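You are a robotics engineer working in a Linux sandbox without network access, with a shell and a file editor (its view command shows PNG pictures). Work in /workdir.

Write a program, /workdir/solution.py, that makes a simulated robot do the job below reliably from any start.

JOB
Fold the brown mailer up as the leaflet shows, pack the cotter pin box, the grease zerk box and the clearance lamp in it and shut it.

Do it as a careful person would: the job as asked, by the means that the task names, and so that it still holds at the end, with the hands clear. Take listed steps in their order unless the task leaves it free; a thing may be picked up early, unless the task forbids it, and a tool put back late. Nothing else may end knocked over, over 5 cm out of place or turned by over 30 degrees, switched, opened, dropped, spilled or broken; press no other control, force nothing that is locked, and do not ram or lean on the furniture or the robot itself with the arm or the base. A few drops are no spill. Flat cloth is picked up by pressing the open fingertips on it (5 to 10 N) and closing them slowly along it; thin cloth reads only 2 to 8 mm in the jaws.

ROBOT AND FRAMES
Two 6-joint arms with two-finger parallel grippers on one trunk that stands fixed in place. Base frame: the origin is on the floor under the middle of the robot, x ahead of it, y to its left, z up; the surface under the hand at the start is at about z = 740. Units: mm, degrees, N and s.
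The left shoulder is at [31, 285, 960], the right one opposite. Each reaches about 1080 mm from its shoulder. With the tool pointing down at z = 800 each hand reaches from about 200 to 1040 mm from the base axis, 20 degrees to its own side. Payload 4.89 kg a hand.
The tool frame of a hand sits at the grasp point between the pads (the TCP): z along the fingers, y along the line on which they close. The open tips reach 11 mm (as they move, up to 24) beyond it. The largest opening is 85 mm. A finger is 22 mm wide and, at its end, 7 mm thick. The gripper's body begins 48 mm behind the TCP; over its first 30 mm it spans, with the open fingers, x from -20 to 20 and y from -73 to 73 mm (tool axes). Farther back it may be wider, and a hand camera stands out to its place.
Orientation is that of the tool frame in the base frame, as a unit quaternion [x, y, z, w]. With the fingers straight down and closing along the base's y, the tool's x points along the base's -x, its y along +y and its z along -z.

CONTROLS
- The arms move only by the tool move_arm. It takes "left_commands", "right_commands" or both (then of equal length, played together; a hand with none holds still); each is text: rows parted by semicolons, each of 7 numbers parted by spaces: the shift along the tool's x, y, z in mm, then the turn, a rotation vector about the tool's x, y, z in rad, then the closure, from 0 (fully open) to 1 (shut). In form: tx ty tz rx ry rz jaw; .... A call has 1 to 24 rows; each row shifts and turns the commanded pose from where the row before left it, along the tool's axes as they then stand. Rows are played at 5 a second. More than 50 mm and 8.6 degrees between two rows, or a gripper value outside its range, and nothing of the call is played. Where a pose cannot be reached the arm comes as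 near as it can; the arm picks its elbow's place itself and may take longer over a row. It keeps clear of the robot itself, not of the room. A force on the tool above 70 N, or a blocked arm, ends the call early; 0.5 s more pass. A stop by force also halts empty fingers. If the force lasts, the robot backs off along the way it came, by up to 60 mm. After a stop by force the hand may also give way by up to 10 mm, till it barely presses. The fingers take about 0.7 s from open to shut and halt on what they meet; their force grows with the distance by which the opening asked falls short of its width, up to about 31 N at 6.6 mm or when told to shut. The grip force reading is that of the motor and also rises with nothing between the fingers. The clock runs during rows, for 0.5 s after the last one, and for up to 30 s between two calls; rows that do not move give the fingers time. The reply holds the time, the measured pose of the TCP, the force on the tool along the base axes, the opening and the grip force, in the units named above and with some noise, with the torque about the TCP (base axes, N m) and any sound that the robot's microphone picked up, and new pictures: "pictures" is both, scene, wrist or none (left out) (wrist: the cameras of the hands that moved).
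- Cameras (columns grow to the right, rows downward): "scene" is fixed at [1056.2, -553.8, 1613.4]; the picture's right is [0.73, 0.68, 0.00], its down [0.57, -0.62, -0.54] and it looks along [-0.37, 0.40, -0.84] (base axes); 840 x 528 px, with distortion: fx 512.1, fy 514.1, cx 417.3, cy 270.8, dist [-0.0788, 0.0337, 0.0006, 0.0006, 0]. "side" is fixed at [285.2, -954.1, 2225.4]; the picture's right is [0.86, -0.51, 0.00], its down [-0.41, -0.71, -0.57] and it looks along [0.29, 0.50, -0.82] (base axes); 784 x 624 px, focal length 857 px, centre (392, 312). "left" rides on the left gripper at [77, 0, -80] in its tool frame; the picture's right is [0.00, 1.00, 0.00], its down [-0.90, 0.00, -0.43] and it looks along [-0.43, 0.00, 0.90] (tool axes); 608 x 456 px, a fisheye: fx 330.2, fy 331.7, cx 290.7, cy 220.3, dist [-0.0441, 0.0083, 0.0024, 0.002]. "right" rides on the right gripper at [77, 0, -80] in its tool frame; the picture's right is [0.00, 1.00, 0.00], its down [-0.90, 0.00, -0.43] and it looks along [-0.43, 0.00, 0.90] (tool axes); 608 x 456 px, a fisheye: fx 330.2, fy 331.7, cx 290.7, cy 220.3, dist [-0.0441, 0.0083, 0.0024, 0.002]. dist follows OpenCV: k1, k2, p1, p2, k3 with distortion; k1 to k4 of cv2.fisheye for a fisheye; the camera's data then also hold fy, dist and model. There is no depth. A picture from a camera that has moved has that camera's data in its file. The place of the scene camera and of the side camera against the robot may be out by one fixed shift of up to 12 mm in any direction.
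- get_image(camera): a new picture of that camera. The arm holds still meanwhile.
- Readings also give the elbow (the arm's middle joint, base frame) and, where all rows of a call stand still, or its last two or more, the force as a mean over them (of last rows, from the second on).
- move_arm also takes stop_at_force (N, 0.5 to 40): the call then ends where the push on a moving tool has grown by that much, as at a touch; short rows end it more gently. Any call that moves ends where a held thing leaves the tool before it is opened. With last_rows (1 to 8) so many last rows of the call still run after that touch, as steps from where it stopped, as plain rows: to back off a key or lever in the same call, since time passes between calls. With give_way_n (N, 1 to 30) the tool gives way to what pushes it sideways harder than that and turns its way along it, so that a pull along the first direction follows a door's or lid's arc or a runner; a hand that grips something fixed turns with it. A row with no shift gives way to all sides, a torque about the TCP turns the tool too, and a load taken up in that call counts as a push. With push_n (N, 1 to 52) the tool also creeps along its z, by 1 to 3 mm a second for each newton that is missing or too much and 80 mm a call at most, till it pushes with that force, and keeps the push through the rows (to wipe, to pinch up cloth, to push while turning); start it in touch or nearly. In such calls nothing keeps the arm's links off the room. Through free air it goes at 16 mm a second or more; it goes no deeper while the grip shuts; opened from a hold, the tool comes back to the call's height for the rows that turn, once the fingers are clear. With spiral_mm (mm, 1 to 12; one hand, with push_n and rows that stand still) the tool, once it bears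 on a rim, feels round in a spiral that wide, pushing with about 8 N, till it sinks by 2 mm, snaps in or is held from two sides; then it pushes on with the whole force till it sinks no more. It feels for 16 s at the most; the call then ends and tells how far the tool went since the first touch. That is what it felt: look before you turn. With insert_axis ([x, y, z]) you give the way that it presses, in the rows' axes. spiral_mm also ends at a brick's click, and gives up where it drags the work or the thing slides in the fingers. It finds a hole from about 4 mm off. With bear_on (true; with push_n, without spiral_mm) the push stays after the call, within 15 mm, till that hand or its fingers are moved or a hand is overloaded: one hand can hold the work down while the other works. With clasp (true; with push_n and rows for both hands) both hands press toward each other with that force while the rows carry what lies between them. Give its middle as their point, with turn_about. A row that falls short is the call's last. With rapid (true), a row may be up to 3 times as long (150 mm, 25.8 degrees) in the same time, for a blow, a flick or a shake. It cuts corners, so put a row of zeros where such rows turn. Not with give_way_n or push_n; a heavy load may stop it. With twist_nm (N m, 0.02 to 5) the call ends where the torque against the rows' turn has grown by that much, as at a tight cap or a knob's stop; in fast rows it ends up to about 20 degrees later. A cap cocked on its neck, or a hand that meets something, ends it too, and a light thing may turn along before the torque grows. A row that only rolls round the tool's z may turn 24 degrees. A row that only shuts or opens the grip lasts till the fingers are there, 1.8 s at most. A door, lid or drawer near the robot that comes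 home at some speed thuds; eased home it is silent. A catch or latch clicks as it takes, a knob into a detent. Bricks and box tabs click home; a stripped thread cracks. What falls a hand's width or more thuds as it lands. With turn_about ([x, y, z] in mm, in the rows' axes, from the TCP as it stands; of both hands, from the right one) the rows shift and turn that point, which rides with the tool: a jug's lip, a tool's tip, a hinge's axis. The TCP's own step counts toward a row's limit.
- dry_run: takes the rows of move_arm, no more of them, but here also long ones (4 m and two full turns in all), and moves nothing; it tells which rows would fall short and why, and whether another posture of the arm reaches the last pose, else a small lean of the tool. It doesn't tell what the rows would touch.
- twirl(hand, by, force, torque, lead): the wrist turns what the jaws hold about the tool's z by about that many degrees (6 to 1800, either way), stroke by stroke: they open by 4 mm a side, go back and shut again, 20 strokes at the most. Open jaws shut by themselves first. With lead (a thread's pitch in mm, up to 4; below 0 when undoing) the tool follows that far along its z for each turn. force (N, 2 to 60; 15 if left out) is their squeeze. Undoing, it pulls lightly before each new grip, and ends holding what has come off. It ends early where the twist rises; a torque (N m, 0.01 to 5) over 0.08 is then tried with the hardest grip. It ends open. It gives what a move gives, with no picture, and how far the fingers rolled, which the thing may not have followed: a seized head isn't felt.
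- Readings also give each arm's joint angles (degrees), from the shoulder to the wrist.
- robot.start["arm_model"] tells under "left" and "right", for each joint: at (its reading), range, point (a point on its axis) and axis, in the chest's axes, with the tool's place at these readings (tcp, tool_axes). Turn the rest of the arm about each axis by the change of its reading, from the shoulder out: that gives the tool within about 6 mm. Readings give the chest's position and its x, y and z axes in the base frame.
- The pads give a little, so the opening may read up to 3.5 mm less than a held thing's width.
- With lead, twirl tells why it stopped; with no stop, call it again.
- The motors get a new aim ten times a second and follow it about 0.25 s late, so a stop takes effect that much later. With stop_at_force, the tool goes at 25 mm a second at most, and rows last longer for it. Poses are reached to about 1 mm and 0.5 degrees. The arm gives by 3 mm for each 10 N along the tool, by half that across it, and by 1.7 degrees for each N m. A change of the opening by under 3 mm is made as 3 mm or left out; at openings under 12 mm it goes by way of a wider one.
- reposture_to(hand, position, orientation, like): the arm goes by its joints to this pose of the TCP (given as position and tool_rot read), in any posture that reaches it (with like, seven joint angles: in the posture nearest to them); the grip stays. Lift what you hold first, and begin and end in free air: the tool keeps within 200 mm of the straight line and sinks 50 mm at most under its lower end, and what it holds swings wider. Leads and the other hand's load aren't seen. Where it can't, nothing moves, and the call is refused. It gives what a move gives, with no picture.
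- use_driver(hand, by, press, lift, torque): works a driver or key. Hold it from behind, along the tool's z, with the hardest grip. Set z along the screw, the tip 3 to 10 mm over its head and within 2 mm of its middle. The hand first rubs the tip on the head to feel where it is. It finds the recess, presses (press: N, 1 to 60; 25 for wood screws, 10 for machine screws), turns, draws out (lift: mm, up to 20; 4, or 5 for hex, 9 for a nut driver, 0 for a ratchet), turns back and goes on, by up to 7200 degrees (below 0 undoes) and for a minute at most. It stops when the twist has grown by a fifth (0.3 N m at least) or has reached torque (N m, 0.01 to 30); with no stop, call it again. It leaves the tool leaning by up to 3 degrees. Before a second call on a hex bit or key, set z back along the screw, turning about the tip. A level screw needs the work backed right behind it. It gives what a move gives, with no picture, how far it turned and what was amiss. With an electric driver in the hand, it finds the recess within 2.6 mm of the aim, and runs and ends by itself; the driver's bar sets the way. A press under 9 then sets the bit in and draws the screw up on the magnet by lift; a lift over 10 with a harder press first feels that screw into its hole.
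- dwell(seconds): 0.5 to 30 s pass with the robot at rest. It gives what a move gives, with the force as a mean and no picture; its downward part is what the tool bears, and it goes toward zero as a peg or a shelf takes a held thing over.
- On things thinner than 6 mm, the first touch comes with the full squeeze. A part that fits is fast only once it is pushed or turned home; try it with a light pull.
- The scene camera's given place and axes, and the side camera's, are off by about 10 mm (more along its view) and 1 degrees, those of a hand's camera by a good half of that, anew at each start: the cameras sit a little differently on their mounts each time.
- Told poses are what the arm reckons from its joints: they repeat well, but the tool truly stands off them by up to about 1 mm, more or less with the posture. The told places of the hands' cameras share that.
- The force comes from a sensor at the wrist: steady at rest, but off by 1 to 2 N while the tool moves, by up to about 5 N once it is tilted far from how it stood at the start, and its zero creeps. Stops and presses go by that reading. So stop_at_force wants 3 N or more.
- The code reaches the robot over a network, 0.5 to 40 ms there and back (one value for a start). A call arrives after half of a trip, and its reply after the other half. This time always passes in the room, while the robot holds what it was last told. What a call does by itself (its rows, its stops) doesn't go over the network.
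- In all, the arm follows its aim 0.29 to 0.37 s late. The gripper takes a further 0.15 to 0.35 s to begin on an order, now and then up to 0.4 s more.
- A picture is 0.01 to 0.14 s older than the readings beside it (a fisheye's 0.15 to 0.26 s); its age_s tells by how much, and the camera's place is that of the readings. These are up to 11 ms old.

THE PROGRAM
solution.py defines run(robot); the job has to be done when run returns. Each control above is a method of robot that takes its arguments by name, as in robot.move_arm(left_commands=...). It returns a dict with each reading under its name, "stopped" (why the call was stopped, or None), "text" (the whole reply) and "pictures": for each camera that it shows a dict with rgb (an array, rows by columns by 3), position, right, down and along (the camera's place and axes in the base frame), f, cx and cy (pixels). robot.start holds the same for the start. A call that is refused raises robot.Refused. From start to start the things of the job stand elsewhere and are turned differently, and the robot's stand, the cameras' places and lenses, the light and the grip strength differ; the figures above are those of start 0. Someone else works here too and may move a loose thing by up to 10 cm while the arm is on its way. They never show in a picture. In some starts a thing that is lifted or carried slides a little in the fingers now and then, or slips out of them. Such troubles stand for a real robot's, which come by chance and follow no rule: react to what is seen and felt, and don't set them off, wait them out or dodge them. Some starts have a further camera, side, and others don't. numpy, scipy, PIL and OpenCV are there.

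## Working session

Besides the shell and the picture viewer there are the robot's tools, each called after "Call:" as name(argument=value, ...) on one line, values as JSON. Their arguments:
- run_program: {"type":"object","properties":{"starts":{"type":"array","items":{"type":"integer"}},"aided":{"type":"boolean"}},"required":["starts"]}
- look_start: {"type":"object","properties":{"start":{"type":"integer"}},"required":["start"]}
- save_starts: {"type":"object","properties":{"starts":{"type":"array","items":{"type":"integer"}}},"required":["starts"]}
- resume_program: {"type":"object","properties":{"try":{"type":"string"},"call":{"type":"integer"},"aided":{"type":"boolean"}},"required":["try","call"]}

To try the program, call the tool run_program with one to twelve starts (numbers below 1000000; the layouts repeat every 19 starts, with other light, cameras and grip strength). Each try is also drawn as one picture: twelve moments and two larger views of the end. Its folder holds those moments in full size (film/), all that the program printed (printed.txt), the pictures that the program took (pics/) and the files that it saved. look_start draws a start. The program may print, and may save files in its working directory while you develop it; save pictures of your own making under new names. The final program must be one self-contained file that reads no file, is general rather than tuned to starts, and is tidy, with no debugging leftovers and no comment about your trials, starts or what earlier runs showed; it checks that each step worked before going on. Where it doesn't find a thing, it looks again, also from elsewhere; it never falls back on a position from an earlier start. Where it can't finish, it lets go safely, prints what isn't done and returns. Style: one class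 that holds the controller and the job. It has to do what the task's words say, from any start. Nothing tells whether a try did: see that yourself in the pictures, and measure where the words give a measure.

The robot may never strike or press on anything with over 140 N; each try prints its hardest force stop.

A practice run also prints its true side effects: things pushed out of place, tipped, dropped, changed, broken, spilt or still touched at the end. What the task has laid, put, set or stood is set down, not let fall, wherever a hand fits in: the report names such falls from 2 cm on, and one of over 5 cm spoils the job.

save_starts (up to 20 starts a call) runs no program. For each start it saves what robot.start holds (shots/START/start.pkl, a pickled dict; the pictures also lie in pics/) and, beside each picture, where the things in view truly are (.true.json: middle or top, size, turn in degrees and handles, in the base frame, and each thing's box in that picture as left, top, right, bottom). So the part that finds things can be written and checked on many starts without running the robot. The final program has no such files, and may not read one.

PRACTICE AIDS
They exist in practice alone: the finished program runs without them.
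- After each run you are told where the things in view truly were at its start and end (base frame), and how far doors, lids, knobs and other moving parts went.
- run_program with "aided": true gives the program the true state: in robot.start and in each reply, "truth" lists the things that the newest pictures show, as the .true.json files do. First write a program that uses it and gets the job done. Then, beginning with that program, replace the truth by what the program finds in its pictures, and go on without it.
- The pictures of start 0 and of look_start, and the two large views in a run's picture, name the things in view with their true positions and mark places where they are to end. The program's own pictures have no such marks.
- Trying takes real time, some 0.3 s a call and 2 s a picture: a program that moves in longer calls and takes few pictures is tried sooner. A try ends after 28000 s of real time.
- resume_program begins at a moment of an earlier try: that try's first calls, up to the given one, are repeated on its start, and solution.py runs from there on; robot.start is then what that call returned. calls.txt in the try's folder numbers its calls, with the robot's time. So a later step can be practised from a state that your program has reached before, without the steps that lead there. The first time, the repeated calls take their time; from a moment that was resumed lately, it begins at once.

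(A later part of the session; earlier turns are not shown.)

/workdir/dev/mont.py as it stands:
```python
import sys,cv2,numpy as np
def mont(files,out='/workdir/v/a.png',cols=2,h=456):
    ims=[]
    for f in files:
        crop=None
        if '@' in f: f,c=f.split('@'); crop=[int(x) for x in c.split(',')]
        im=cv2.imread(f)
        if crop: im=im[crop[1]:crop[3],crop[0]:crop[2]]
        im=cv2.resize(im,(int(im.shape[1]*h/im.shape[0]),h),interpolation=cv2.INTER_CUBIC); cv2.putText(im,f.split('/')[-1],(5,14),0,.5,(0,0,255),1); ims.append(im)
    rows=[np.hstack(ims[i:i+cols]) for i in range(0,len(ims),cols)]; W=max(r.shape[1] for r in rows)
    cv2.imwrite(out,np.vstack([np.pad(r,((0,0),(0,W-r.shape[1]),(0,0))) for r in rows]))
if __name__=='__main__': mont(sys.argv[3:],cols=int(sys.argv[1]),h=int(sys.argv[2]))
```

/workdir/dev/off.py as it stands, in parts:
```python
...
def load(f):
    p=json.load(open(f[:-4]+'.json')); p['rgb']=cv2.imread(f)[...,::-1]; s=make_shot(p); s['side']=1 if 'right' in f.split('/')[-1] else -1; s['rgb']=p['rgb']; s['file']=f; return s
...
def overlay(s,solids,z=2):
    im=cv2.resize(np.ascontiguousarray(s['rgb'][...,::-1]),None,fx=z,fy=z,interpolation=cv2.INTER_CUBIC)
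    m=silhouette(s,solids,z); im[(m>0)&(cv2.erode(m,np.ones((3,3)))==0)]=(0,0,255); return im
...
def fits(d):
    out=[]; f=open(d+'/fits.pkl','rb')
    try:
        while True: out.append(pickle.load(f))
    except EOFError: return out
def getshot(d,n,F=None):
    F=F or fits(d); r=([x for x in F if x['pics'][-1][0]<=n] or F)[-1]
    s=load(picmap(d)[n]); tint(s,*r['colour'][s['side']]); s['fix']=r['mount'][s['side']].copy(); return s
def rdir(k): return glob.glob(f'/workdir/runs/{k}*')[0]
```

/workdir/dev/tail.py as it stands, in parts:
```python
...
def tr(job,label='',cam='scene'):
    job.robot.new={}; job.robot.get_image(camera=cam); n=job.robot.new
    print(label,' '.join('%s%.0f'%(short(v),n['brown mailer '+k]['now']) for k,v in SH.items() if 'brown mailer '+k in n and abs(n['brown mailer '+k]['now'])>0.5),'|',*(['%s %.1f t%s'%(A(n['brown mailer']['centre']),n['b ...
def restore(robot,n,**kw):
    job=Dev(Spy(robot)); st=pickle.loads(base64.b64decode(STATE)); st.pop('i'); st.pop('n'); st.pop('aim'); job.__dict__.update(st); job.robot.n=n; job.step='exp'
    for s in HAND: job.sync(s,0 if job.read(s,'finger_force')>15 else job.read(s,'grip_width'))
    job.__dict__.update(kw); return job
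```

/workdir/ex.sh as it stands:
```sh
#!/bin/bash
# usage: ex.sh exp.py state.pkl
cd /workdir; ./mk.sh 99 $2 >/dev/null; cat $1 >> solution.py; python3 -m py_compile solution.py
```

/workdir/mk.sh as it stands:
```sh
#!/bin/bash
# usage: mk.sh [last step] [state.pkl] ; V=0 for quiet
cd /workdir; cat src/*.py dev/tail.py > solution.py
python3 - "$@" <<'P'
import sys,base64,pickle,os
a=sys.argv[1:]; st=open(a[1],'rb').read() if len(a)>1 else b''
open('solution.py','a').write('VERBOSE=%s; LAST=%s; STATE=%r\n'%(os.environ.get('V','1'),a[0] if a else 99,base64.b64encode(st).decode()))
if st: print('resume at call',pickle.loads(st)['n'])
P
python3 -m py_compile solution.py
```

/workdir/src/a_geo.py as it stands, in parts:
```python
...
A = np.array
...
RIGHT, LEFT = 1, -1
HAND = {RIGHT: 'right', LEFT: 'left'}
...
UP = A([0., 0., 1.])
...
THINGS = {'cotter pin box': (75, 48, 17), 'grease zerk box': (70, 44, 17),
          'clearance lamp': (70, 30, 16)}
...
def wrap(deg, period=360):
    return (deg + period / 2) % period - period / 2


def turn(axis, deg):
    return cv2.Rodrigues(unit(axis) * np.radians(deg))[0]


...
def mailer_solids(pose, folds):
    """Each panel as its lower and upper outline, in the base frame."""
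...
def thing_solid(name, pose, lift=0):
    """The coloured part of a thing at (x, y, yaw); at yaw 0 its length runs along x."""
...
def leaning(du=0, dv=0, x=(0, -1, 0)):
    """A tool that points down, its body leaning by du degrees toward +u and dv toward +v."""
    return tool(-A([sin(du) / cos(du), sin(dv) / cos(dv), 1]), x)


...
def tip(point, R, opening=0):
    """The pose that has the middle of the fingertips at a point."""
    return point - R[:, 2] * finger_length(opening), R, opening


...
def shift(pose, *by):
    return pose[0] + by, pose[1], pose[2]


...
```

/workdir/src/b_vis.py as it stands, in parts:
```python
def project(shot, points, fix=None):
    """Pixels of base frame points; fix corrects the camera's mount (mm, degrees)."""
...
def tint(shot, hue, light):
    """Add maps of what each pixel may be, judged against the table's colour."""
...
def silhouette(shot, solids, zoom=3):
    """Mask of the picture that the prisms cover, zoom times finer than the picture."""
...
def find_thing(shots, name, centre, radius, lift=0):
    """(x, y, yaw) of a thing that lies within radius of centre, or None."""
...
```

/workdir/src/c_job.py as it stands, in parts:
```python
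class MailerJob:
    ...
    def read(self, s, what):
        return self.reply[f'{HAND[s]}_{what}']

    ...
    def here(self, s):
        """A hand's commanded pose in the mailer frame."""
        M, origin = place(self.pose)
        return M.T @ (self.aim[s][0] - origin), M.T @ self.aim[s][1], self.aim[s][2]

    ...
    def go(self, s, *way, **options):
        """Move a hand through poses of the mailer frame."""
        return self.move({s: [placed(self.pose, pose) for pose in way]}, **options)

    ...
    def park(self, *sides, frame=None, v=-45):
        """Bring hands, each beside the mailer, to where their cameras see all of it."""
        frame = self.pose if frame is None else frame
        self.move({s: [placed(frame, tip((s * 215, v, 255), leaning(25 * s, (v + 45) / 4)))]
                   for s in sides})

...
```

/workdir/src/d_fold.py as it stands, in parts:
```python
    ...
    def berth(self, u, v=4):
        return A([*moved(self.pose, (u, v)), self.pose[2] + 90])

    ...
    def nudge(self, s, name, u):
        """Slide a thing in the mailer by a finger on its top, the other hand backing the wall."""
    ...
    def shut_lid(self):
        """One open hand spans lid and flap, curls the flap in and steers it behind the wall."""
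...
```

```bash
cd /workdir/dev; ls ../runs/044_start2/pics; python3 mont.py 2 456 $(ls ../runs/044_start2/pics/*.png | grep -v 000_ | grep -E 'left|right' | head -2); grep -h "Li9\|Li8\|Li7" ../runs/043_*/log.txt | tail -20; for k in 0 1 2 5 9; do echo == $k; grep "spot" ../runs/043_start$k/log.txt | tail -9 | cut -c1-90; done
```

```text
398_left.json
398_left.png
401_right.json
401_right.png
402_left.json
402_left.png
405_scene.json
405_scene.png
408_scene.json
408_scene.png
410_scene.json
410_scene.png
413_scene.json
413_scene.png
415_scene.json
415_scene.png
418_scene.json
418_scene.png
422_right.json
422_right.png
423_left.json
423_left.png
# 370 loc ok [613.4 -62.5 -87.6] 0.89 err [-0.6 -0.5  0.4] Li90/?
# 348 loc ok [609.   35.7 -84.3] 0.78 err [-1.   1.7 -0.3] Li80/?
# 358 loc ok [598.2  36.1 -83.8] 0.82 err [-0.8  2.1  0.2] Li80/?
# 369 loc ok [586.4  34.7 -82.3] 0.81 err [-0.6  1.7 -0.3] Li80/?
# 350 loc ok [613.   33.2 -85.1] 0.87 err [-0.   0.2 -0.1] Li90/79
# 360 loc ok [626.2  57.7 -87.9] 0.95 err [1.2 0.7 0.1] Li90/?
# 335 loc ok [616.9  16.9 -84.2] 0.82 err [-0.1 -0.1  0.8] Li90/?
== 0
# 259 spot cotter 52 [-51.3   5.7  -1.7] err [-0.1  1.  -1.2] z3
# 269 spot grease 4 [-318.2   59.7   -2.1] err [-1.2 -0.   0.3] z0
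# 273 spot grease 3 [-318.5   57.2   -2.5] err [-3.7  0.2 -0.1] z0
# 278 spot grease 4 [ 1.  -2.  -1.5] err [-1.3 -0.6 -2.1] z87
# 287 spot grease 56 [52.3  5.  -6.4] err [-0.  -0.7 -7. ] z3
# 297 spot cleara 7 [451.5 213.9 -41.5] err [ 0.8 -2.7 -0.1] z0
# 301 spot cleara 0 [451.4 213.9 -41.8] err [ 0.8 -2.6 -0.4] z0
# 307 spot cleara 2 [ 0.6 -3.3  0.2] err [ 4.5 -0.3  0.6] z88
# 316 spot cleara 2 [-1.4  0.3  0.2] err [0.  1.9 0.6] z3
== 1
# 237 spot cotter 52 [-51.    5.   -1.8] err [ 1.6  1.1 -1.1] z3
# 247 spot grease 2 [-266.2  278.6  -27.6] err [ 0.5  1.1 -0.9] z0
# 251 spot grease 1 [-266.7  278.2  -27.9] err [ 0.   1.6 -1.2] z0
# 257 spot grease 3 [ 0.5 -3.5 -2.2] err [-0.8  1.1 -2.5] z86
# 266 spot grease 58 [54.3  5.1 -7. ] err [ 2.2 -0.7 -7.3] z3
# 276 spot cleara 4 [333.   63.8  39.1] err [ 2.   4.2 -0.2] z0
# 280 spot cleara 1 [333.1  63.3  39.7] err [1.4 4.1 0.4] z0
# 285 spot cleara 2 [-1.8 -5.5 -0.9] err [ 2.2  2.2 -0.2] z86
# 294 spot cleara 3 [-0.8  2.2 -0.3] err [0.1 2.9 0.4] z3
== 2
# 238 spot cotter 51 [-49.7   8.1  -1.3] err [ 1.3 -0.3 -0.8] z3
# 248 spot grease 6 [-434.1  188.6    3.6] err [-1.3  0.5  0.1] z0
# 252 spot grease 1 [-434.   188.5    2.7] err [-1.3  0.4 -0.8] z0
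# 258 spot grease 2 [-0.6 -4.  -1.5] err [ 1.   0.1 -2. ] z87
# 267 spot grease 58 [54.3  5.8 -7.6] err [ 2.1 -1.1 -8.1] z3
# 277 spot cleara 7 [352.4  33.1  -3.9] err [ 3.1 -0.   0.5] z0
# 281 spot cleara 0 [352.1  32.8  -3.9] err [2.9 0.2 0.6] z0
# 286 spot cleara 1 [-1.  -5.1 -0.7] err [ 2.7  0.4 -0.2] z86
# 295 spot cleara 4 [1.  3.6 0.3] err [1.5 2.  0.8] z3
== 5
# 246 spot cotter 50 [-49.1   0.1  -1.3] err [-0.2 -0.7 -0.7] z3
# 256 spot grease 5 [-270.   327.5  -39.1] err [-0.  -0.9 -0.5] z0
# 260 spot grease 1 [-270.1  327.1  -39.9] err [-0.4 -0.9 -1.3] z0
# 266 spot grease 2 [ 0.6 -3.7 -1.1] err [ 1.5  0.2 -1.5] z87
# 275 spot grease 58 [54.1  1.6 -7.2] err [-0.7 -3.1 -7.6] z3
# 285 spot cleara 4 [303.4 140.8 -30.6] err [ 3.6 -1.2 -0. ] z0
# 289 spot cleara 1 [302.8 140.3 -31. ] err [ 3.1 -0.6 -0.4] z0
# 294 spot cleara 1 [-0.5 -5.9 -0.2] err [ 2.5  0.5 -0.6] z86
# 307 spot cleara 6 [0.3 5.3 0.5] err [2.7 1.  0.1] z3
== 9
# 227 spot grease 69 [-372.5   -6.5   -7. ] err [ 7.8 -0.5 -3.3] z0
# 231 spot grease 10 [-373.1  -14.5   -3.1] err [-0.2 -0.3  0.6] z0
# 235 spot grease 2 [-373.7  -15.8   -3.2] err [-1.6  0.2  0.5] z0
# 240 spot grease 3 [-0.8 -3.3 -1.5] err [-1.  -0.2 -1.8] z87
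# 249 spot grease 59 [55.   4.4 -7.4] err [ 0.2 -2.3 -6.7] z3
# 259 spot cleara 5 [408.8   2.2  67.3] err [1.1 2.3 0.1] z0
# 263 spot cleara 0 [409.    1.9  67.6] err [0.9 2.1 0.4] z0
# 269 spot cleara 2 [-1.1 -3.2 -0.7] err [ 2.7  2.  -0.9] z86
# 282 spot cleara 3 [-0.5  2.7  0.8] err [1.7 1.8 0.5] z3
```

View /workdir/v/a.png

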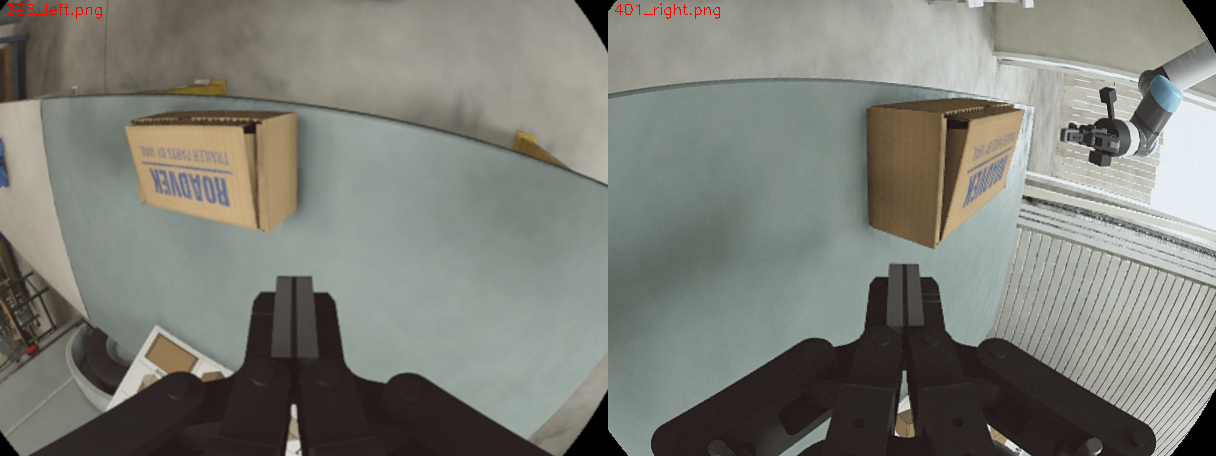

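```bash
cd /workdir; cat > dev/e1.py <<'E'
def items(j):
    T=j.robot.T; m=T['brown mailer']; M=turn(UP,m['yaw'])
    print('   ',*['%s %s %.1f t%s'%(k[:6],(A(T[k]['centre'])-A([*m['centre'][:2],740]))@M,wrap(T[k]['yaw']-m['yaw']-90,180),T[k].get('tilt')) for k in THINGS if k in j.robot.new])
def run(robot):
    j=restore(robot,336); s=RIGHT
    def st(l):
        tr(j,'%s z%s w%s f%s F%s'%(l,j.read(s,'position')[2],j.read(s,'grip_width'),j.read(s,'finger_force'),j.read(s,'ft_force'))); items(j)
    st('start'); j.robot.new={}; j.robot.get_image(camera='right'); items(j); j.robot.new={}; j.robot.get_image(camera='left'); items(j)
    old=j.sweep
    def sweep(s,f,a,b,step=6,rest=2):
        if a==76:
            st('curled')
            for x in (79,81,83,85,87,89,91,92):
                old(s,f,a,x,1,2); a=x; st(x)
        else: old(s,f,a,b,step,rest)
    j.sweep=sweep
    j.shut_lid(); st('end')
E
./ex.sh dev/e1.py runs/043_start2/state8.pkl
```

```text
(no output)
```

Call:
resume_program(try="043_start2", call=336, aided=true)

```text
start 2: the program ran to its end; ended at 680 s after 34 calls; force stops 0; side effects: none; picture: runs/045_start2/film.png
truly, at the start (base frame, mm): brown mailer middle [676.0, 27.0, 741.0], turned -56.0 degrees; cotter pin box middle [853.0, 310.0, 748.0], turned -54.0 degrees; brown mailer inside top [679.0, 29.0, 743.0], turned -56.0 degrees; grease zerk box middle [792.0, 478.0, 748.0], turned -173.0 degrees; clearance lamp middle [677.0, -259.0, 748.0], turned -44.0 degrees; brown mailer left inner wall middle [556.0, 205.0, 741.0], turned to 0.0 degrees (shut 90.0, open 0.0); brown mailer left wall top middle [578.0, 172.0, 741.0], turned to 0.0 degrees (shut 90.0, open 0.0); brown mailer left back ear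 middle [685.0, 178.0, 741.0], turned to 0.0 degrees (shut 90.0, open 0.0); brown mailer left outer wall middle [600.0, 139.0, 741.0], turned to -0.0 degrees (shut 90.0, open 0.0); brown mailer right front ear middle [667.0, -124.0, 741.0], turned to -0.0 degrees (shut 90.0, open 0.0); brown mailer left lid wing middle [765.0, 225.0, 741.0], turned to 0.0 degrees (shut 90.0, open 0.0); brown mailer front wall middle [599.0, -25.0, 741.0], turned to -0.0 degrees (shut 90.0, open 0.0); brown mailer left front ear middle [533.0, 76.0, 741.0], turned to -0.0 degrees (shut 90.0, open 0.0); brown mailer right outer wall middle [751.0, -85.0, 741.0], turned to -0.0 degrees (shut 90.0, open 0.0); brown mailer right wall top middle [773.0, -118.0, 741.0], turned to 0.0 degrees (shut 90.0, open 0.0); brown mailer right inner wall middle [795.0, -150.0, 741.0], turned to 0.0 degrees (shut 90.0, open 0.0)
truly, at the end (base frame, mm): brown mailer middle [614.0, 33.0, 741.0], turned -85.0 degrees; cotter pin box middle [619.0, 86.0, 751.0], turned 4.0 degrees; brown mailer inside top [618.0, 33.0, 743.0], turned -85.0 degrees; grease zerk box middle [624.0, -25.0, 751.0], turned -176.0 degrees; clearance lamp middle [619.0, 29.0, 751.0], turned 4.0 degrees; brown mailer left wall top middle [606.0, 128.0, 814.0], turned to 93.1 degrees (shut 90.0, open 0.0); brown mailer right wall top middle [622.0, -62.0, 814.0], turned to 94.5 degrees (shut 90.0, open 0.0); brown mailer left lid wing middle [603.0, 118.0, 797.0], turned to 93.4 degrees (shut 90.0, open 0.0); brown mailer right lid wing middle [618.0, -51.0, 797.0], turned to 95.6 degrees (shut 90.0, open 0.0); brown mailer left outer wall middle [605.0, 131.0, 778.0], turned to 89.6 degrees (shut 90.0, open 0.0); brown mailer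 right outer wall middle [622.0, -65.0, 778.0], turned to 89.7 degrees (shut 90.0, open 0.0); brown mailer left front ear middle [574.0, 125.0, 777.0], turned to 89.5 degrees (shut 90.0, open 0.0); brown mailer right front ear middle [591.0, -65.0, 777.0], turned to 89.5 degrees (shut 90.0, open 0.0); brown mailer left inner wall middle [606.0, 124.0, 778.0], turned to 86.4 degrees (shut 90.0, open 0.0); brown mailer left back ear middle [636.0, 130.0, 776.0], turned to 89.5 degrees (shut 90.0, open 0.0); brown mailer lid middle [615.0, 33.0, 824.0], turned to 79.4 degrees (shut 90.0, open 0.0)
truly, parts that move: brown mailer left inner wall turns from 90 (shut) to 0 (open) degrees: 0 at the start, 0 to 108.9 on the way, 86.4 at the end; brown mailer left wall top turns from 90 (shut) to 0 (open) degrees: 0 at the start, -0.6 to 99.3 on the way, 93.1 at the end; brown mailer left back ear turns from 90 (shut) to 0 (open) degrees: 0 at the start, -20.5 to 159.8 on the way, 89.5 at the end; brown mailer left outer wall turns from 90 (shut) to 0 (open) degrees: -0 at the start, -0.1 to 90.4 on the way, 89.6 at the end; brown mailer right front ear turns from 90 (shut) to 0 (open) degrees: -0 at the start, -18.1 to 155.3 on the way, 89.5 at the end; brown mailer left lid wing turns from 90 (shut) to 0 (open) degrees: 0 at the start, 0 to 163.2 on the way, 93.4 at the end; brown mailer front wall turns from 90 (shut) to 0 (open) degrees: -0 at the start, -4.6 to 144.5 on the way, 89.4 at the end; brown mailer left front ear turns from 90 (shut) to 0 (open) degrees: -0 at the start, -18.1 to 153 on the way, 89.5 at the end
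ra [ 2.2  2.9 11. ] -1.0 t0
    cotter [-53.5   8.8  11. ] -1.0 t0 grease [56.5  5.1 11. ] -1.0 t0 cleara [ 2.2  2.9 11. ] -1.0 t0
curled z851.8 w63.5 f5.9 F[-1.8, 2.2, 8.2] Fr89 Ba91 Li66 Fl107 rw96 lfe90 lbe90 lo90 lr93 li86 lw93 | [627.  34. 741.] -86.0 t0 345
    cotter [-51.5   8.6  11. ] -1.0 t0 grease [59.4  3.9 11. ] -1.0 t0 cleara [ 4.3  3.7 11. ] 0.0 t0
79 z854.3 w62.7 f4.5 F[-0.7, -0.6, 7.1] Fr89 Ba91 Li70 Fl104 rw96 lfe90 lbe90 lo90 lr93 li86 lw93 | [626.  33. 741.] -86.0 t0 347
    cotter [-52.5   8.7  11. ] -1.0 t0 grease [58.5  4.9 11. ] -1.0 t0 cleara [ 4.3  3.7 11. ] -1.0 t0
81 z852.0 w61.6 f1.2 F[0.2, 0.8, 1.9] Fr89 Ba91 Li76 Fl101 rw96 lfe90 lbe90 lo90 lr93 li86 lw93 | [625.  33. 741.] -86.0 t0 350
    cotter [-52.5   8.7  11. ] 0.0 t0 grease [58.5  4.9 11. ] -1.0 t0 cleara [ 4.3  3.7 11. ] 0.0 t0
83 z849.6 w61.6 f1.0 F[1.2, -0.2, 0.7] Fr89 Ba91 Li79 Fl99 rw96 lfe90 lbe90 lo90 lr93 li86 lw93 | [624.  33. 741.] -86.0 t0 352
    cotter [-52.5   8.7  11. ] 0.0 t0 grease [58.5  4.9 11. ] -1.0 t0 cleara [ 4.3  3.7 11. ] 0.0 t0
85 z849.2 w61.9 f2.6 F[2.4, 0.2, 3.9] Fr89 Ba91 Li80 Fl99 rw96 lfe90 lbe90 lo90 lr93 li86 lw93 | [623.  33. 741.] -86.0 t0 354
    cotter [-52.5   9.7  11. ] 0.0 t0 grease [58.5  4.9 11. ] -1.0 t0 cleara [ 4.3  4.7 11. ] 0.0 t0
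87 z849.0 w62.3 f2.2 F[2.5, -0.2, 6.3] Fr89 Ba91 Li80 Fl99 rw96 lfe90 lbe90 lo90 lr93 li86 lw93 | [623.  33. 741.] -86.0 t0 356
    cotter [-52.5   9.7  11. ] 0.0 t0 grease [58.5  4.9 11. ] -1.0 t0 cleara [ 4.3  3.7 11. ] 0.0 t0
89 z848.2 w62.3 f4.1 F[4.0, -0.2, 8.3] Fr89 Ba91 Li80 Fl99 rw96 lfe90 lbe90 lo90 lr93 li86 lw93 | [623.  33. 741.] -86.0 t0 358
    cotter [-52.5   9.7  11. ] 0.0 t0 grease [58.5  4.9 11. ] -1.0 t0 cleara [ 4.3  3.7 11. ] 0.0 t0
91 z844.0 w63.1 f2.8 F[3.2, -0.2, 4.6] Fr89 Ba91 Li80 Fl99 rw96 lfe90 lbe90 lo90 lr93 li86 lw93 | [616.  33. 741.] -85.0 t0 360
    cotter [-52.4   9.6  11. ] -1.0 t0 grease [58.7  4.9 11. ] -1.0 t0 cleara [ 4.4  4.6 11. ] -1.0 t0
92 z842.6 w63.1 f2.8 F[3.0, -0.8, 4.5] Fr89 Ba91 Li80 Fl99 rw96 lfe90 lbe90 lo90 lr93 li86 lw93 | [615.  33. 741.] -85.0 t0 362
    cotter [-52.4   9.6  11. ] -1.0 t0 grease [58.6  3.9 11. ] -1.0 t0 cleara [ 4.4  4.6 11. ] -1.0 t0
369 loc ok [614.   33.3 -84.8] 0.87 err [0.  0.3 0.2] Li90/79
end z1016.8 w0.0 f28.8 F[0.0, 0.8, 0.9] Li79 rfe90 ro90 rr94 rw96 lfe90 lbe90 lo90 lr93 li86 lw93 | [614.  33. 741.] -85.0 t0 370
    cotter [-52.4   9.6  11. ] -1.0 t0 grease [58.7  4.9 11. ] -1.0 t0 cleara [ 4.4  4.6 11. ] -1.0 t0
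```

```bash
cd /workdir/dev; cat > t9.py <<'E'
from off import *
ims=[]
for run,n,name in (('043_start2',267,'grease zerk box'),('043_start2',238,'cotter pin box'),('043_start2',295,'grease zerk box'),('043_start9',249,'grease zerk box')):
    d=rdir(run); F=fits(d); s=getshot(d,n,F); r=[x for x in F if x['pics'][-1][0]>=n][0]; pose=r['true'][0]
    p=find_thing([s],name,pose,125,3); print(p,pose)
    im=overlay(s,[thing_solid(name,p,3)] if p is not None else [],3); c=(project(s,A([[*p[:2],750]]))[0]*3).astype(int) if p is not None else (900,500)
    m=cv2.resize((s[name]/0.3*255).astype(np.uint8),None,fx=3,fy=3); x,y=max(c[0]-260,0),max(c[1]-200,0)
    ims.append(np.vstack([im[y:y+400,x:x+520],cv2.cvtColor(m[y:y+400,x:x+520],cv2.COLOR_GRAY2BGR)]))
cv2.imwrite('../v/a.png',cv2.resize(np.hstack(ims),None,fx=.8,fy=.8))
E
python3 t9.py; sed -n '/== 6/,/== 7/p' ../runs/043_start2/log.txt | cut -c1-150
```

```text
[638.08 -20.09  -4.17] [628.  33. -87.]
[634.36  83.65   2.12] [628.  33. -87.]
[636.04 -22.29   1.24] [628.  33. -87.]
[640.53 -37.25  -4.16] [631.  16. -87.]
# == 6 packing the clearance lamp call 272
273 t508 pack/bring l [ 564.9  340.8 1016.4] F[-0.4 -0.7 -1. ] w0.0 f21.7
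274 t510 pack/bring r [ 672.9 -312.   893.7] F[1.  0.5 1.5] w0.0 f28.8
275 t512 bring/pick r [ 672.9 -312.2  853.4] F[1.1 0.2 1.7] w55.9 f0.0
276 t513 look/wait 
# 277 spot cleara 7 [352.4  33.1  -3.9] err [ 3.1 -0.   0.5] z0
278 t514 bring/pick r [ 678.6 -315.1  813.1] F[0.7 0.6 1.7] w55.9 f0.1
279 t517 bring/pick r [ 679.  -314.8  768.1] F[0.3 0.4 1.8] w55.9 f0.0
280 t518 look/wait 
# 281 spot cleara 0 [352.1  32.8  -3.9] err [2.9 0.2 0.6] z0
282 t519 bring/pick r [ 677.7 -316.4  767.9] F[0.7 0.6 1.2] w55.9 f0.0
283 t521 pick/grip r [ 677.7 -316.4  767.9] F[0.9 0.6 1.5] w30.0 f16.9
284 t526 bring/carry r [619.   33.5 853.2] F[0.9 0.4 1.2] w30.0 f16.9
285 t527 look/wait 
# 286 spot cleara 1 [-1.  -5.1 -0.7] err [ 2.7  0.4 -0.2] z86
287 t528 bring/carry r [628.   30.1 843.1] F[0.9 0.4 1.2] w30.0 f17.3
288 t529 bring/carry r [628.8  30.2 791.9] F[0.8 0.5 1.1] w30.0 f17.7
289 t532 lower/lower r [628.6  30.4 770.8] F[0.9 0.2 2.6] w30.0 f16.4
      >> stopped in row 12 (right hand): the force on the tool changed by as much as was asked; the commanded pose now lies on the row's line, as far 
# 289 lowered -0.2
290 t533 release/grip r [628.6  30.4 770.8] F[0.9 0.5 1.5] w35.3 f0.0
291 t534 bring/release r [628.7  30.6 801. ] F[0.7 0.6 0.9] w35.3 f0.0
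292 t535 pack/check_on r [619.   29.1 879.9] F[0.8 0.7 0.8] w35.3 f0.0
293 t538 pack/check_on r [599.2  56.9 898.5] F[1.  0.2 1.2] w0.0 f27.5
294 t540 look/wait 
# 295 spot cleara 4 [1.  3.6 0.3] err [1.5 2.  0.8] z3
296 t542 pack/check_on r [ 566.2 -185.3  943.6] F[0.6 0.4 1.6] w0.0 f27.9
297 t544 inspect/park l [ 569.9  255.6 1016.6] F[ 0.  -0.4 -0.9] w0.0 f21.3 | r [ 597.9 -193.5 1016.9] F[0.  0.8 0.8] w0.0 f27.1
298 t545 look/wait 
# 300 loc ok [629.   33.6 -86.5] 0.94 err [1.  0.6 0.5] Li1/?
# == 7 wings and tuck flap call 300
```

View /workdir/v/a.png

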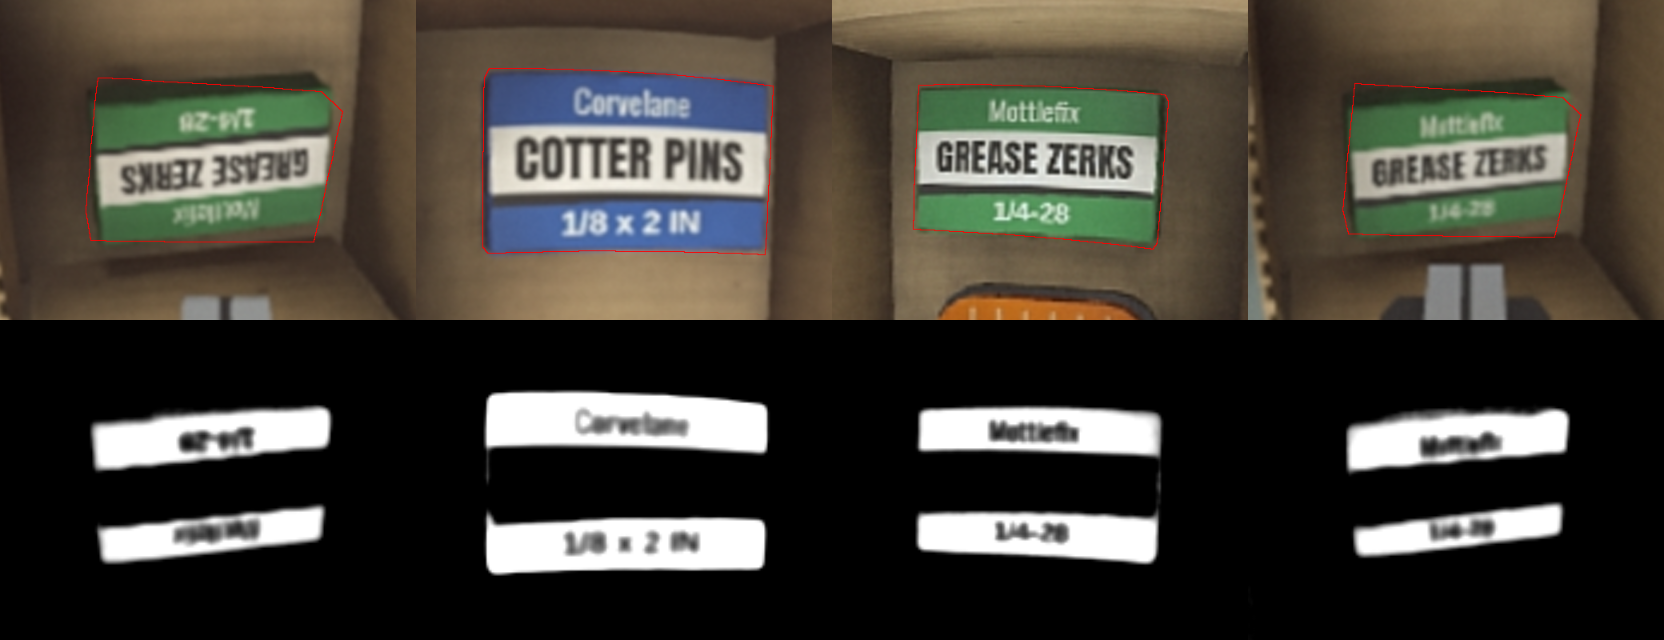

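```bash
cd /workdir; cat > dev/x.py <<'E'
def items(j,label=''):
    j.robot.new={}; j.robot.get_image(camera='scene'); T=j.robot.T; m=T['brown mailer']; M=turn(UP,m['yaw'])
    print(label,A(m['centre']),m['yaw'],*['%s %s %.0f'%(k[:6],(A(T[k]['centre'])-A([*m['centre'][:2],740]))@M,wrap(T[k]['yaw']-m['yaw']-90,180)) for k in THINGS if k in j.robot.new],j.robot.n)
E
cat dev/x.py > dev/e1.py; cat >> dev/e1.py <<'E'
def run(robot):
    j=restore(robot,300); items(j,'start')
    s=RIGHT; name='grease zerk box'; now,v=56.5,5
    start, end = (tip((at[0], at[1], 17.5), leaning(-at[0] / 3, -12)) for at in ((now, v), (now-8, 4)))
    j.go(s, shift(start, 0, 0, 100), shift(start, 0, 0, 15))
    j.go(s, shift(start, 0, 0, -3), step=2, stop_at_force=5); print(j.here(s)[0]-start[0],j.read(s,'ft_force'))
    j.go(s, shift(end, 0, 0, -1), step=3); print(j.here(s)[0]-start[0],j.read(s,'ft_force'))
    j.go(s, shift(end, 0, 0, 100)); j.park(s); items(j,'no backing')
    j.things['cotter pin box']=j.berth(-53.5,8)
    j.nudge(LEFT,'cotter pin box',-46); j.go(LEFT,shift(j.here(LEFT),0,0,80)); j.park(*HAND); items(j,'backing')
E
./ex.sh dev/e1.py runs/043_start2/state7.pkl; grep -n "def nudge" -A14 src/d_fold.py | head -3
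```

```text
272:    def nudge(self, s, name, u):
273-        """Slide a thing in the mailer by a finger on its top, the other hand backing the wall."""
274-        now, v, _ = self.local(name)
```

Call:
resume_program(try="043_start2", call=300, aided=true)

```text
start 2: the program ran to its end; ended at 569 s after 16 calls; force stops 0; side effects: none; picture: runs/046_start2/film.png
truly, at the start (base frame, mm): brown mailer middle [676.0, 27.0, 741.0], turned -56.0 degrees; cotter pin box middle [853.0, 310.0, 748.0], turned -54.0 degrees; brown mailer inside top [679.0, 29.0, 743.0], turned -56.0 degrees; grease zerk box middle [792.0, 478.0, 748.0], turned -173.0 degrees; clearance lamp middle [677.0, -259.0, 748.0], turned -44.0 degrees; brown mailer left inner wall middle [556.0, 205.0, 741.0], turned to 0.0 degrees (shut 90.0, open 0.0); brown mailer left wall top middle [578.0, 172.0, 741.0], turned to 0.0 degrees (shut 90.0, open 0.0); brown mailer left back ear middle [685.0, 178.0, 741.0], turned to 0.0 degrees (shut 90.0, open 0.0); brown mailer left outer wall middle [600.0, 139.0, 741.0], turned to -0.0 degrees (shut 90.0, open 0.0); brown mailer right front ear middle [667.0, -124.0, 741.0], turned to -0.0 degrees (shut 90.0, open 0.0); brown mailer left lid wing middle [765.0, 225.0, 741.0], turned to 0.0 degrees (shut 90.0, open 0.0); brown mailer front wall middle [599.0, -25.0, 741.0], turned to -0.0 degrees (shut 90.0, open 0.0); brown mailer left front ear middle [533.0, 76.0, 741.0], turned to -0.0 degrees (shut 90.0, open 0.0); brown mailer right outer wall middle [751.0, -85.0, 741.0], turned to -0.0 degrees (shut 90.0, open 0.0); brown mailer right wall top middle [773.0, -118.0, 741.0], turned to 0.0 degrees (shut 90.0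, open 0.0); brown mailer right inner wall middle [795.0, -150.0, 741.0], turned to 0.0 degrees (shut 90.0, open 0.0)
truly, at the end (base frame, mm): brown mailer middle [627.0, 33.0, 741.0], turned -86.0 degrees; cotter pin box middle [632.0, 87.0, 751.0], turned 3.0 degrees; brown mailer inside top [631.0, 33.0, 743.0], turned -86.0 degrees; grease zerk box middle [635.0, -18.0, 751.0], turned -177.0 degrees; clearance lamp middle [630.0, 31.0, 751.0], turned 3.0 degrees; brown mailer right lid wing middle [690.0, -78.0, 869.0], turned to 1.4 degrees (shut 90.0, open 0.0); brown mailer left lid wing middle [677.0, 150.0, 869.0], turned to 0.0 degrees (shut 90.0, open 0.0); brown mailer left wall top middle [621.0, 128.0, 814.0], turned to 93.2 degrees (shut 90.0, open 0.0); brown mailer right wall top middle [632.0, -62.0, 814.0], turned to 94.7 degrees (shut 90.0, open 0.0); brown mailer tuck flap middle [683.0, 36.0, 957.0], turned to 0.6 degrees (shut 90.0, open 0.0); brown mailer left front ear middle [590.0, 126.0, 777.0], turned to 89.5 degrees (shut 90.0, open 0.0); brown mailer left outer wall middle [621.0, 131.0, 778.0], turned to 89.6 degrees (shut 90.0, open 0.0); brown mailer right front ear middle [601.0, -64.0, 777.0], turned to 89.5 degrees (shut 90.0, open 0.0); brown mailer right outer wall middle [633.0, -65.0, 778.0], turned to 89.6 degrees (shut 90.0, open 0.0); brown mailer left inner wall middle [621.0, 124.0, 778.0], turned to 86.3 degrees (shut 90.0, open 0.0); brown mailer right inner wall middle [632.0, -58.0, 778.0], turned to 84.8 degrees (shut 90.0, open 0.0)
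truly, parts that move: brown mailer left inner wall turns from 90 (shut) to 0 (open) degrees: 0 at the start, 0 to 108.9 on the way, 86.3 at the end; brown mailer left wall top turns from 90 (shut) to 0 (open) degrees: 0 at the start, -0.6 to 99.3 on the way, 93.2 at the end; brown mailer left back ear turns from 90 (shut) to 0 (open) degrees: 0 at the start, -20.5 to 159.8 on the way, 89.5 at the end; brown mailer left outer wall turns from 90 (shut) to 0 (open) degrees: -0 at the start, -0.1 to 90.4 on the way, 89.6 at the end; brown mailer right front ear turns from 90 (shut) to 0 (open) degrees: -0 at the start, -18.1 to 155.3 on the way, 89.5 at the end; brown mailer left lid wing turns from 90 (shut) to 0 (open) degrees: 0 at the start, 0 to 0 on the way, 0 at the end; brown mailer front wall turns from 90 (shut) to 0 (open) degrees: -0 at the start, -4.6 to 144.5 on the way, 89.9 at the end; brown mailer left front ear turns from 90 (shut) to 0 (open) degrees: -0 at the start, -18.1 to 153 on the way, 89.5 at the end
start [628.  33. 741.] -87.0 cotter [-53.7   7.8  11. ] 0 grease [56.3  5.1 11. ] 0 cleara [ 2.2  2.9 11. ] 0 301
[0.5 0.1 5.2] [1.0, -0.4, 1.1]
[-7.  -1.1 -0.7] [1.2, -6.5, 12.6]
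no backing [627.  35. 741.] -87.0 cotter [-53.6   8.8  11. ] 0 grease [51.4  6.3 11. ] 0 cleara [ 2.2  2.9 11. ] 0 307
backing [627.  33. 741.] -86.0 cotter [-53.5   8.8  11. ] -1 grease [51.4  4.4 11. ] -1 cleara [ 2.2  2.9 11. ] -1 316
```

```bash
cd /workdir; cut -c1-170 runs/046_start2/log.txt; ls runs/046_start2/film
```

```text
302 t548 _run_module_as_main/_run_code r [632.4 -15.6 794.6] F[ 0.5 -0.3  0. ] w0.0 f27.7
303 t550 _run_module_as_main/_run_code r [632.4 -15.7 785. ] F[ 1.  -0.4  1.1] w0.0 f28.3
      >> stopped in row 8 (right hand): the force on the tool changed by as much as was asked; the commanded pose now lies on the row's line, as far along as the tool got
304 t551 _run_module_as_main/_run_code r [631.7 -10.1 785. ] F[ 1.2 -6.5 12.6] w0.0 f27.0
305 t552 _run_module_as_main/_run_code r [631.   -8.8 879.9] F[ 0.8 -0.8 -0.2] w0.0 f27.4
306 t554 _run_code/park r [ 598.  -194.7 1017. ] F[0.1 0.9 0.6] w0.0 f27.7
308 t557 _run_code/nudge r [636.9 -89.1 780.6] F[-0.2 -0.3  0.9] w0.0 f27.1
309 t559 _run_code/nudge l [629.   79.6 815.3] F[-0.4  0.4  1. ] w0.0 f21.4
310 t562 _run_code/nudge l [629.2  79.6 786.2] F[0.  0.5 1.5] w0.0 f21.2
      >> stopped in row 13 (left hand): the force on the tool changed by as much as was asked; the commanded pose now lies on the row's line, as far along as the tool got
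311 t563 _run_code/nudge l [625.9  74.1 786.2] F[0.7 3.5 4.7] w0.0 f21.1
312 t564 _run_code/nudge l [624.9  73.6 820.5] F[-0.2  0.5  0.2] w0.0 f21.5
313 t566 _run_code/nudge r [ 624.5 -219.8  910.1] F[-0.6  1.1  0.8] w0.0 f27.8
314 t567 _run_module_as_main/_run_code l [625.1  73.6 900.1] F[-0.1  0.7  0.4] w0.0 f21.2
315 t569 _run_code/park l [ 569.   255.2 1016.6] F[-0.4 -0.4 -1.2] w0.0 f21.5 | r [ 598.1 -193.8 1016.8] F[0.3 0.9 1. ] w0.0 f27.6
00_0s.png
01_25s.png
02_61s.png
03_88s.png
04_118s.png
05_155s.png
06_210s.png
07_265s.png
08_328s.png
09_408s.png
10_532s.png
11_569s.png
```

```bash
cd /workdir/dev; cat > t9.py <<'E'
from off import *
ims=[]
d=rdir('044_start2'); F=fits(d); r=F[0]; print(r['pics'], r['true'])
for f,side in (('401_right',1),('402_left',-1)):
    s=load(d+'/pics/'+f+'.png'); tint(s,*r['colour'][side]); s['fix']=r['mount'][side].copy()
    pose,folds=r['before']; pose=A([613.,33,-85])
    row=[]
    for lid in (90,79):
        so=mailer_solids(pose,{**folds,'lid':lid}); im=overlay(s,so,2); c=(project(s,A([[*pose[:2],790]]))[0]*2).astype(int); x,y=max(c[0]-240,0),max(c[1]-200,0)
        row.append(im[y:y+400,x:x+480])
    m=cv2.resize((np.dstack([s['card'],s['card'],np.clip(s['warm']*2,0,1)])*255).astype(np.uint8),None,fx=2,fy=2); row.append(m[y:y+400,x:x+480])
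    ims.append(np.hstack(row))
    print([(a,int(np.sum(silhouette(s,mailer_solids(pose,{**folds,'lid':a}),1)*(2*s['card']-s['seen'])))) for a in (70,75,80,85,90,95)])
cv2.imwrite('../v/a.png',np.vstack(ims))
E
python3 t9.py
```

```text
[(353, 1), (354, -1)] (array([613.,  33., -85.]), {'lid': 79.3, ('front ear', 1): 89.5, ('back ear', 1): 89.5, ('outer', 1): 89.7, ('rim', 1): 94.5, ('inner', 1): 84.9, ('wing', 1): 95.5, ('front ear', -1): 89.5, ('back ear', -1): 89.5, ('outer', -1): 89.6, ('rim', -1): 93.1, ('inner', -1): 86.4, ('wing', -1): 93.4})
[(70, 12540), (75, 12989), (80, 13457), (85, 13647), (90, 13521), (95, 13521)]
[(70, 15093), (75, 15584), (80, 16123), (85, 16324), (90, 16180), (95, 16180)]
```

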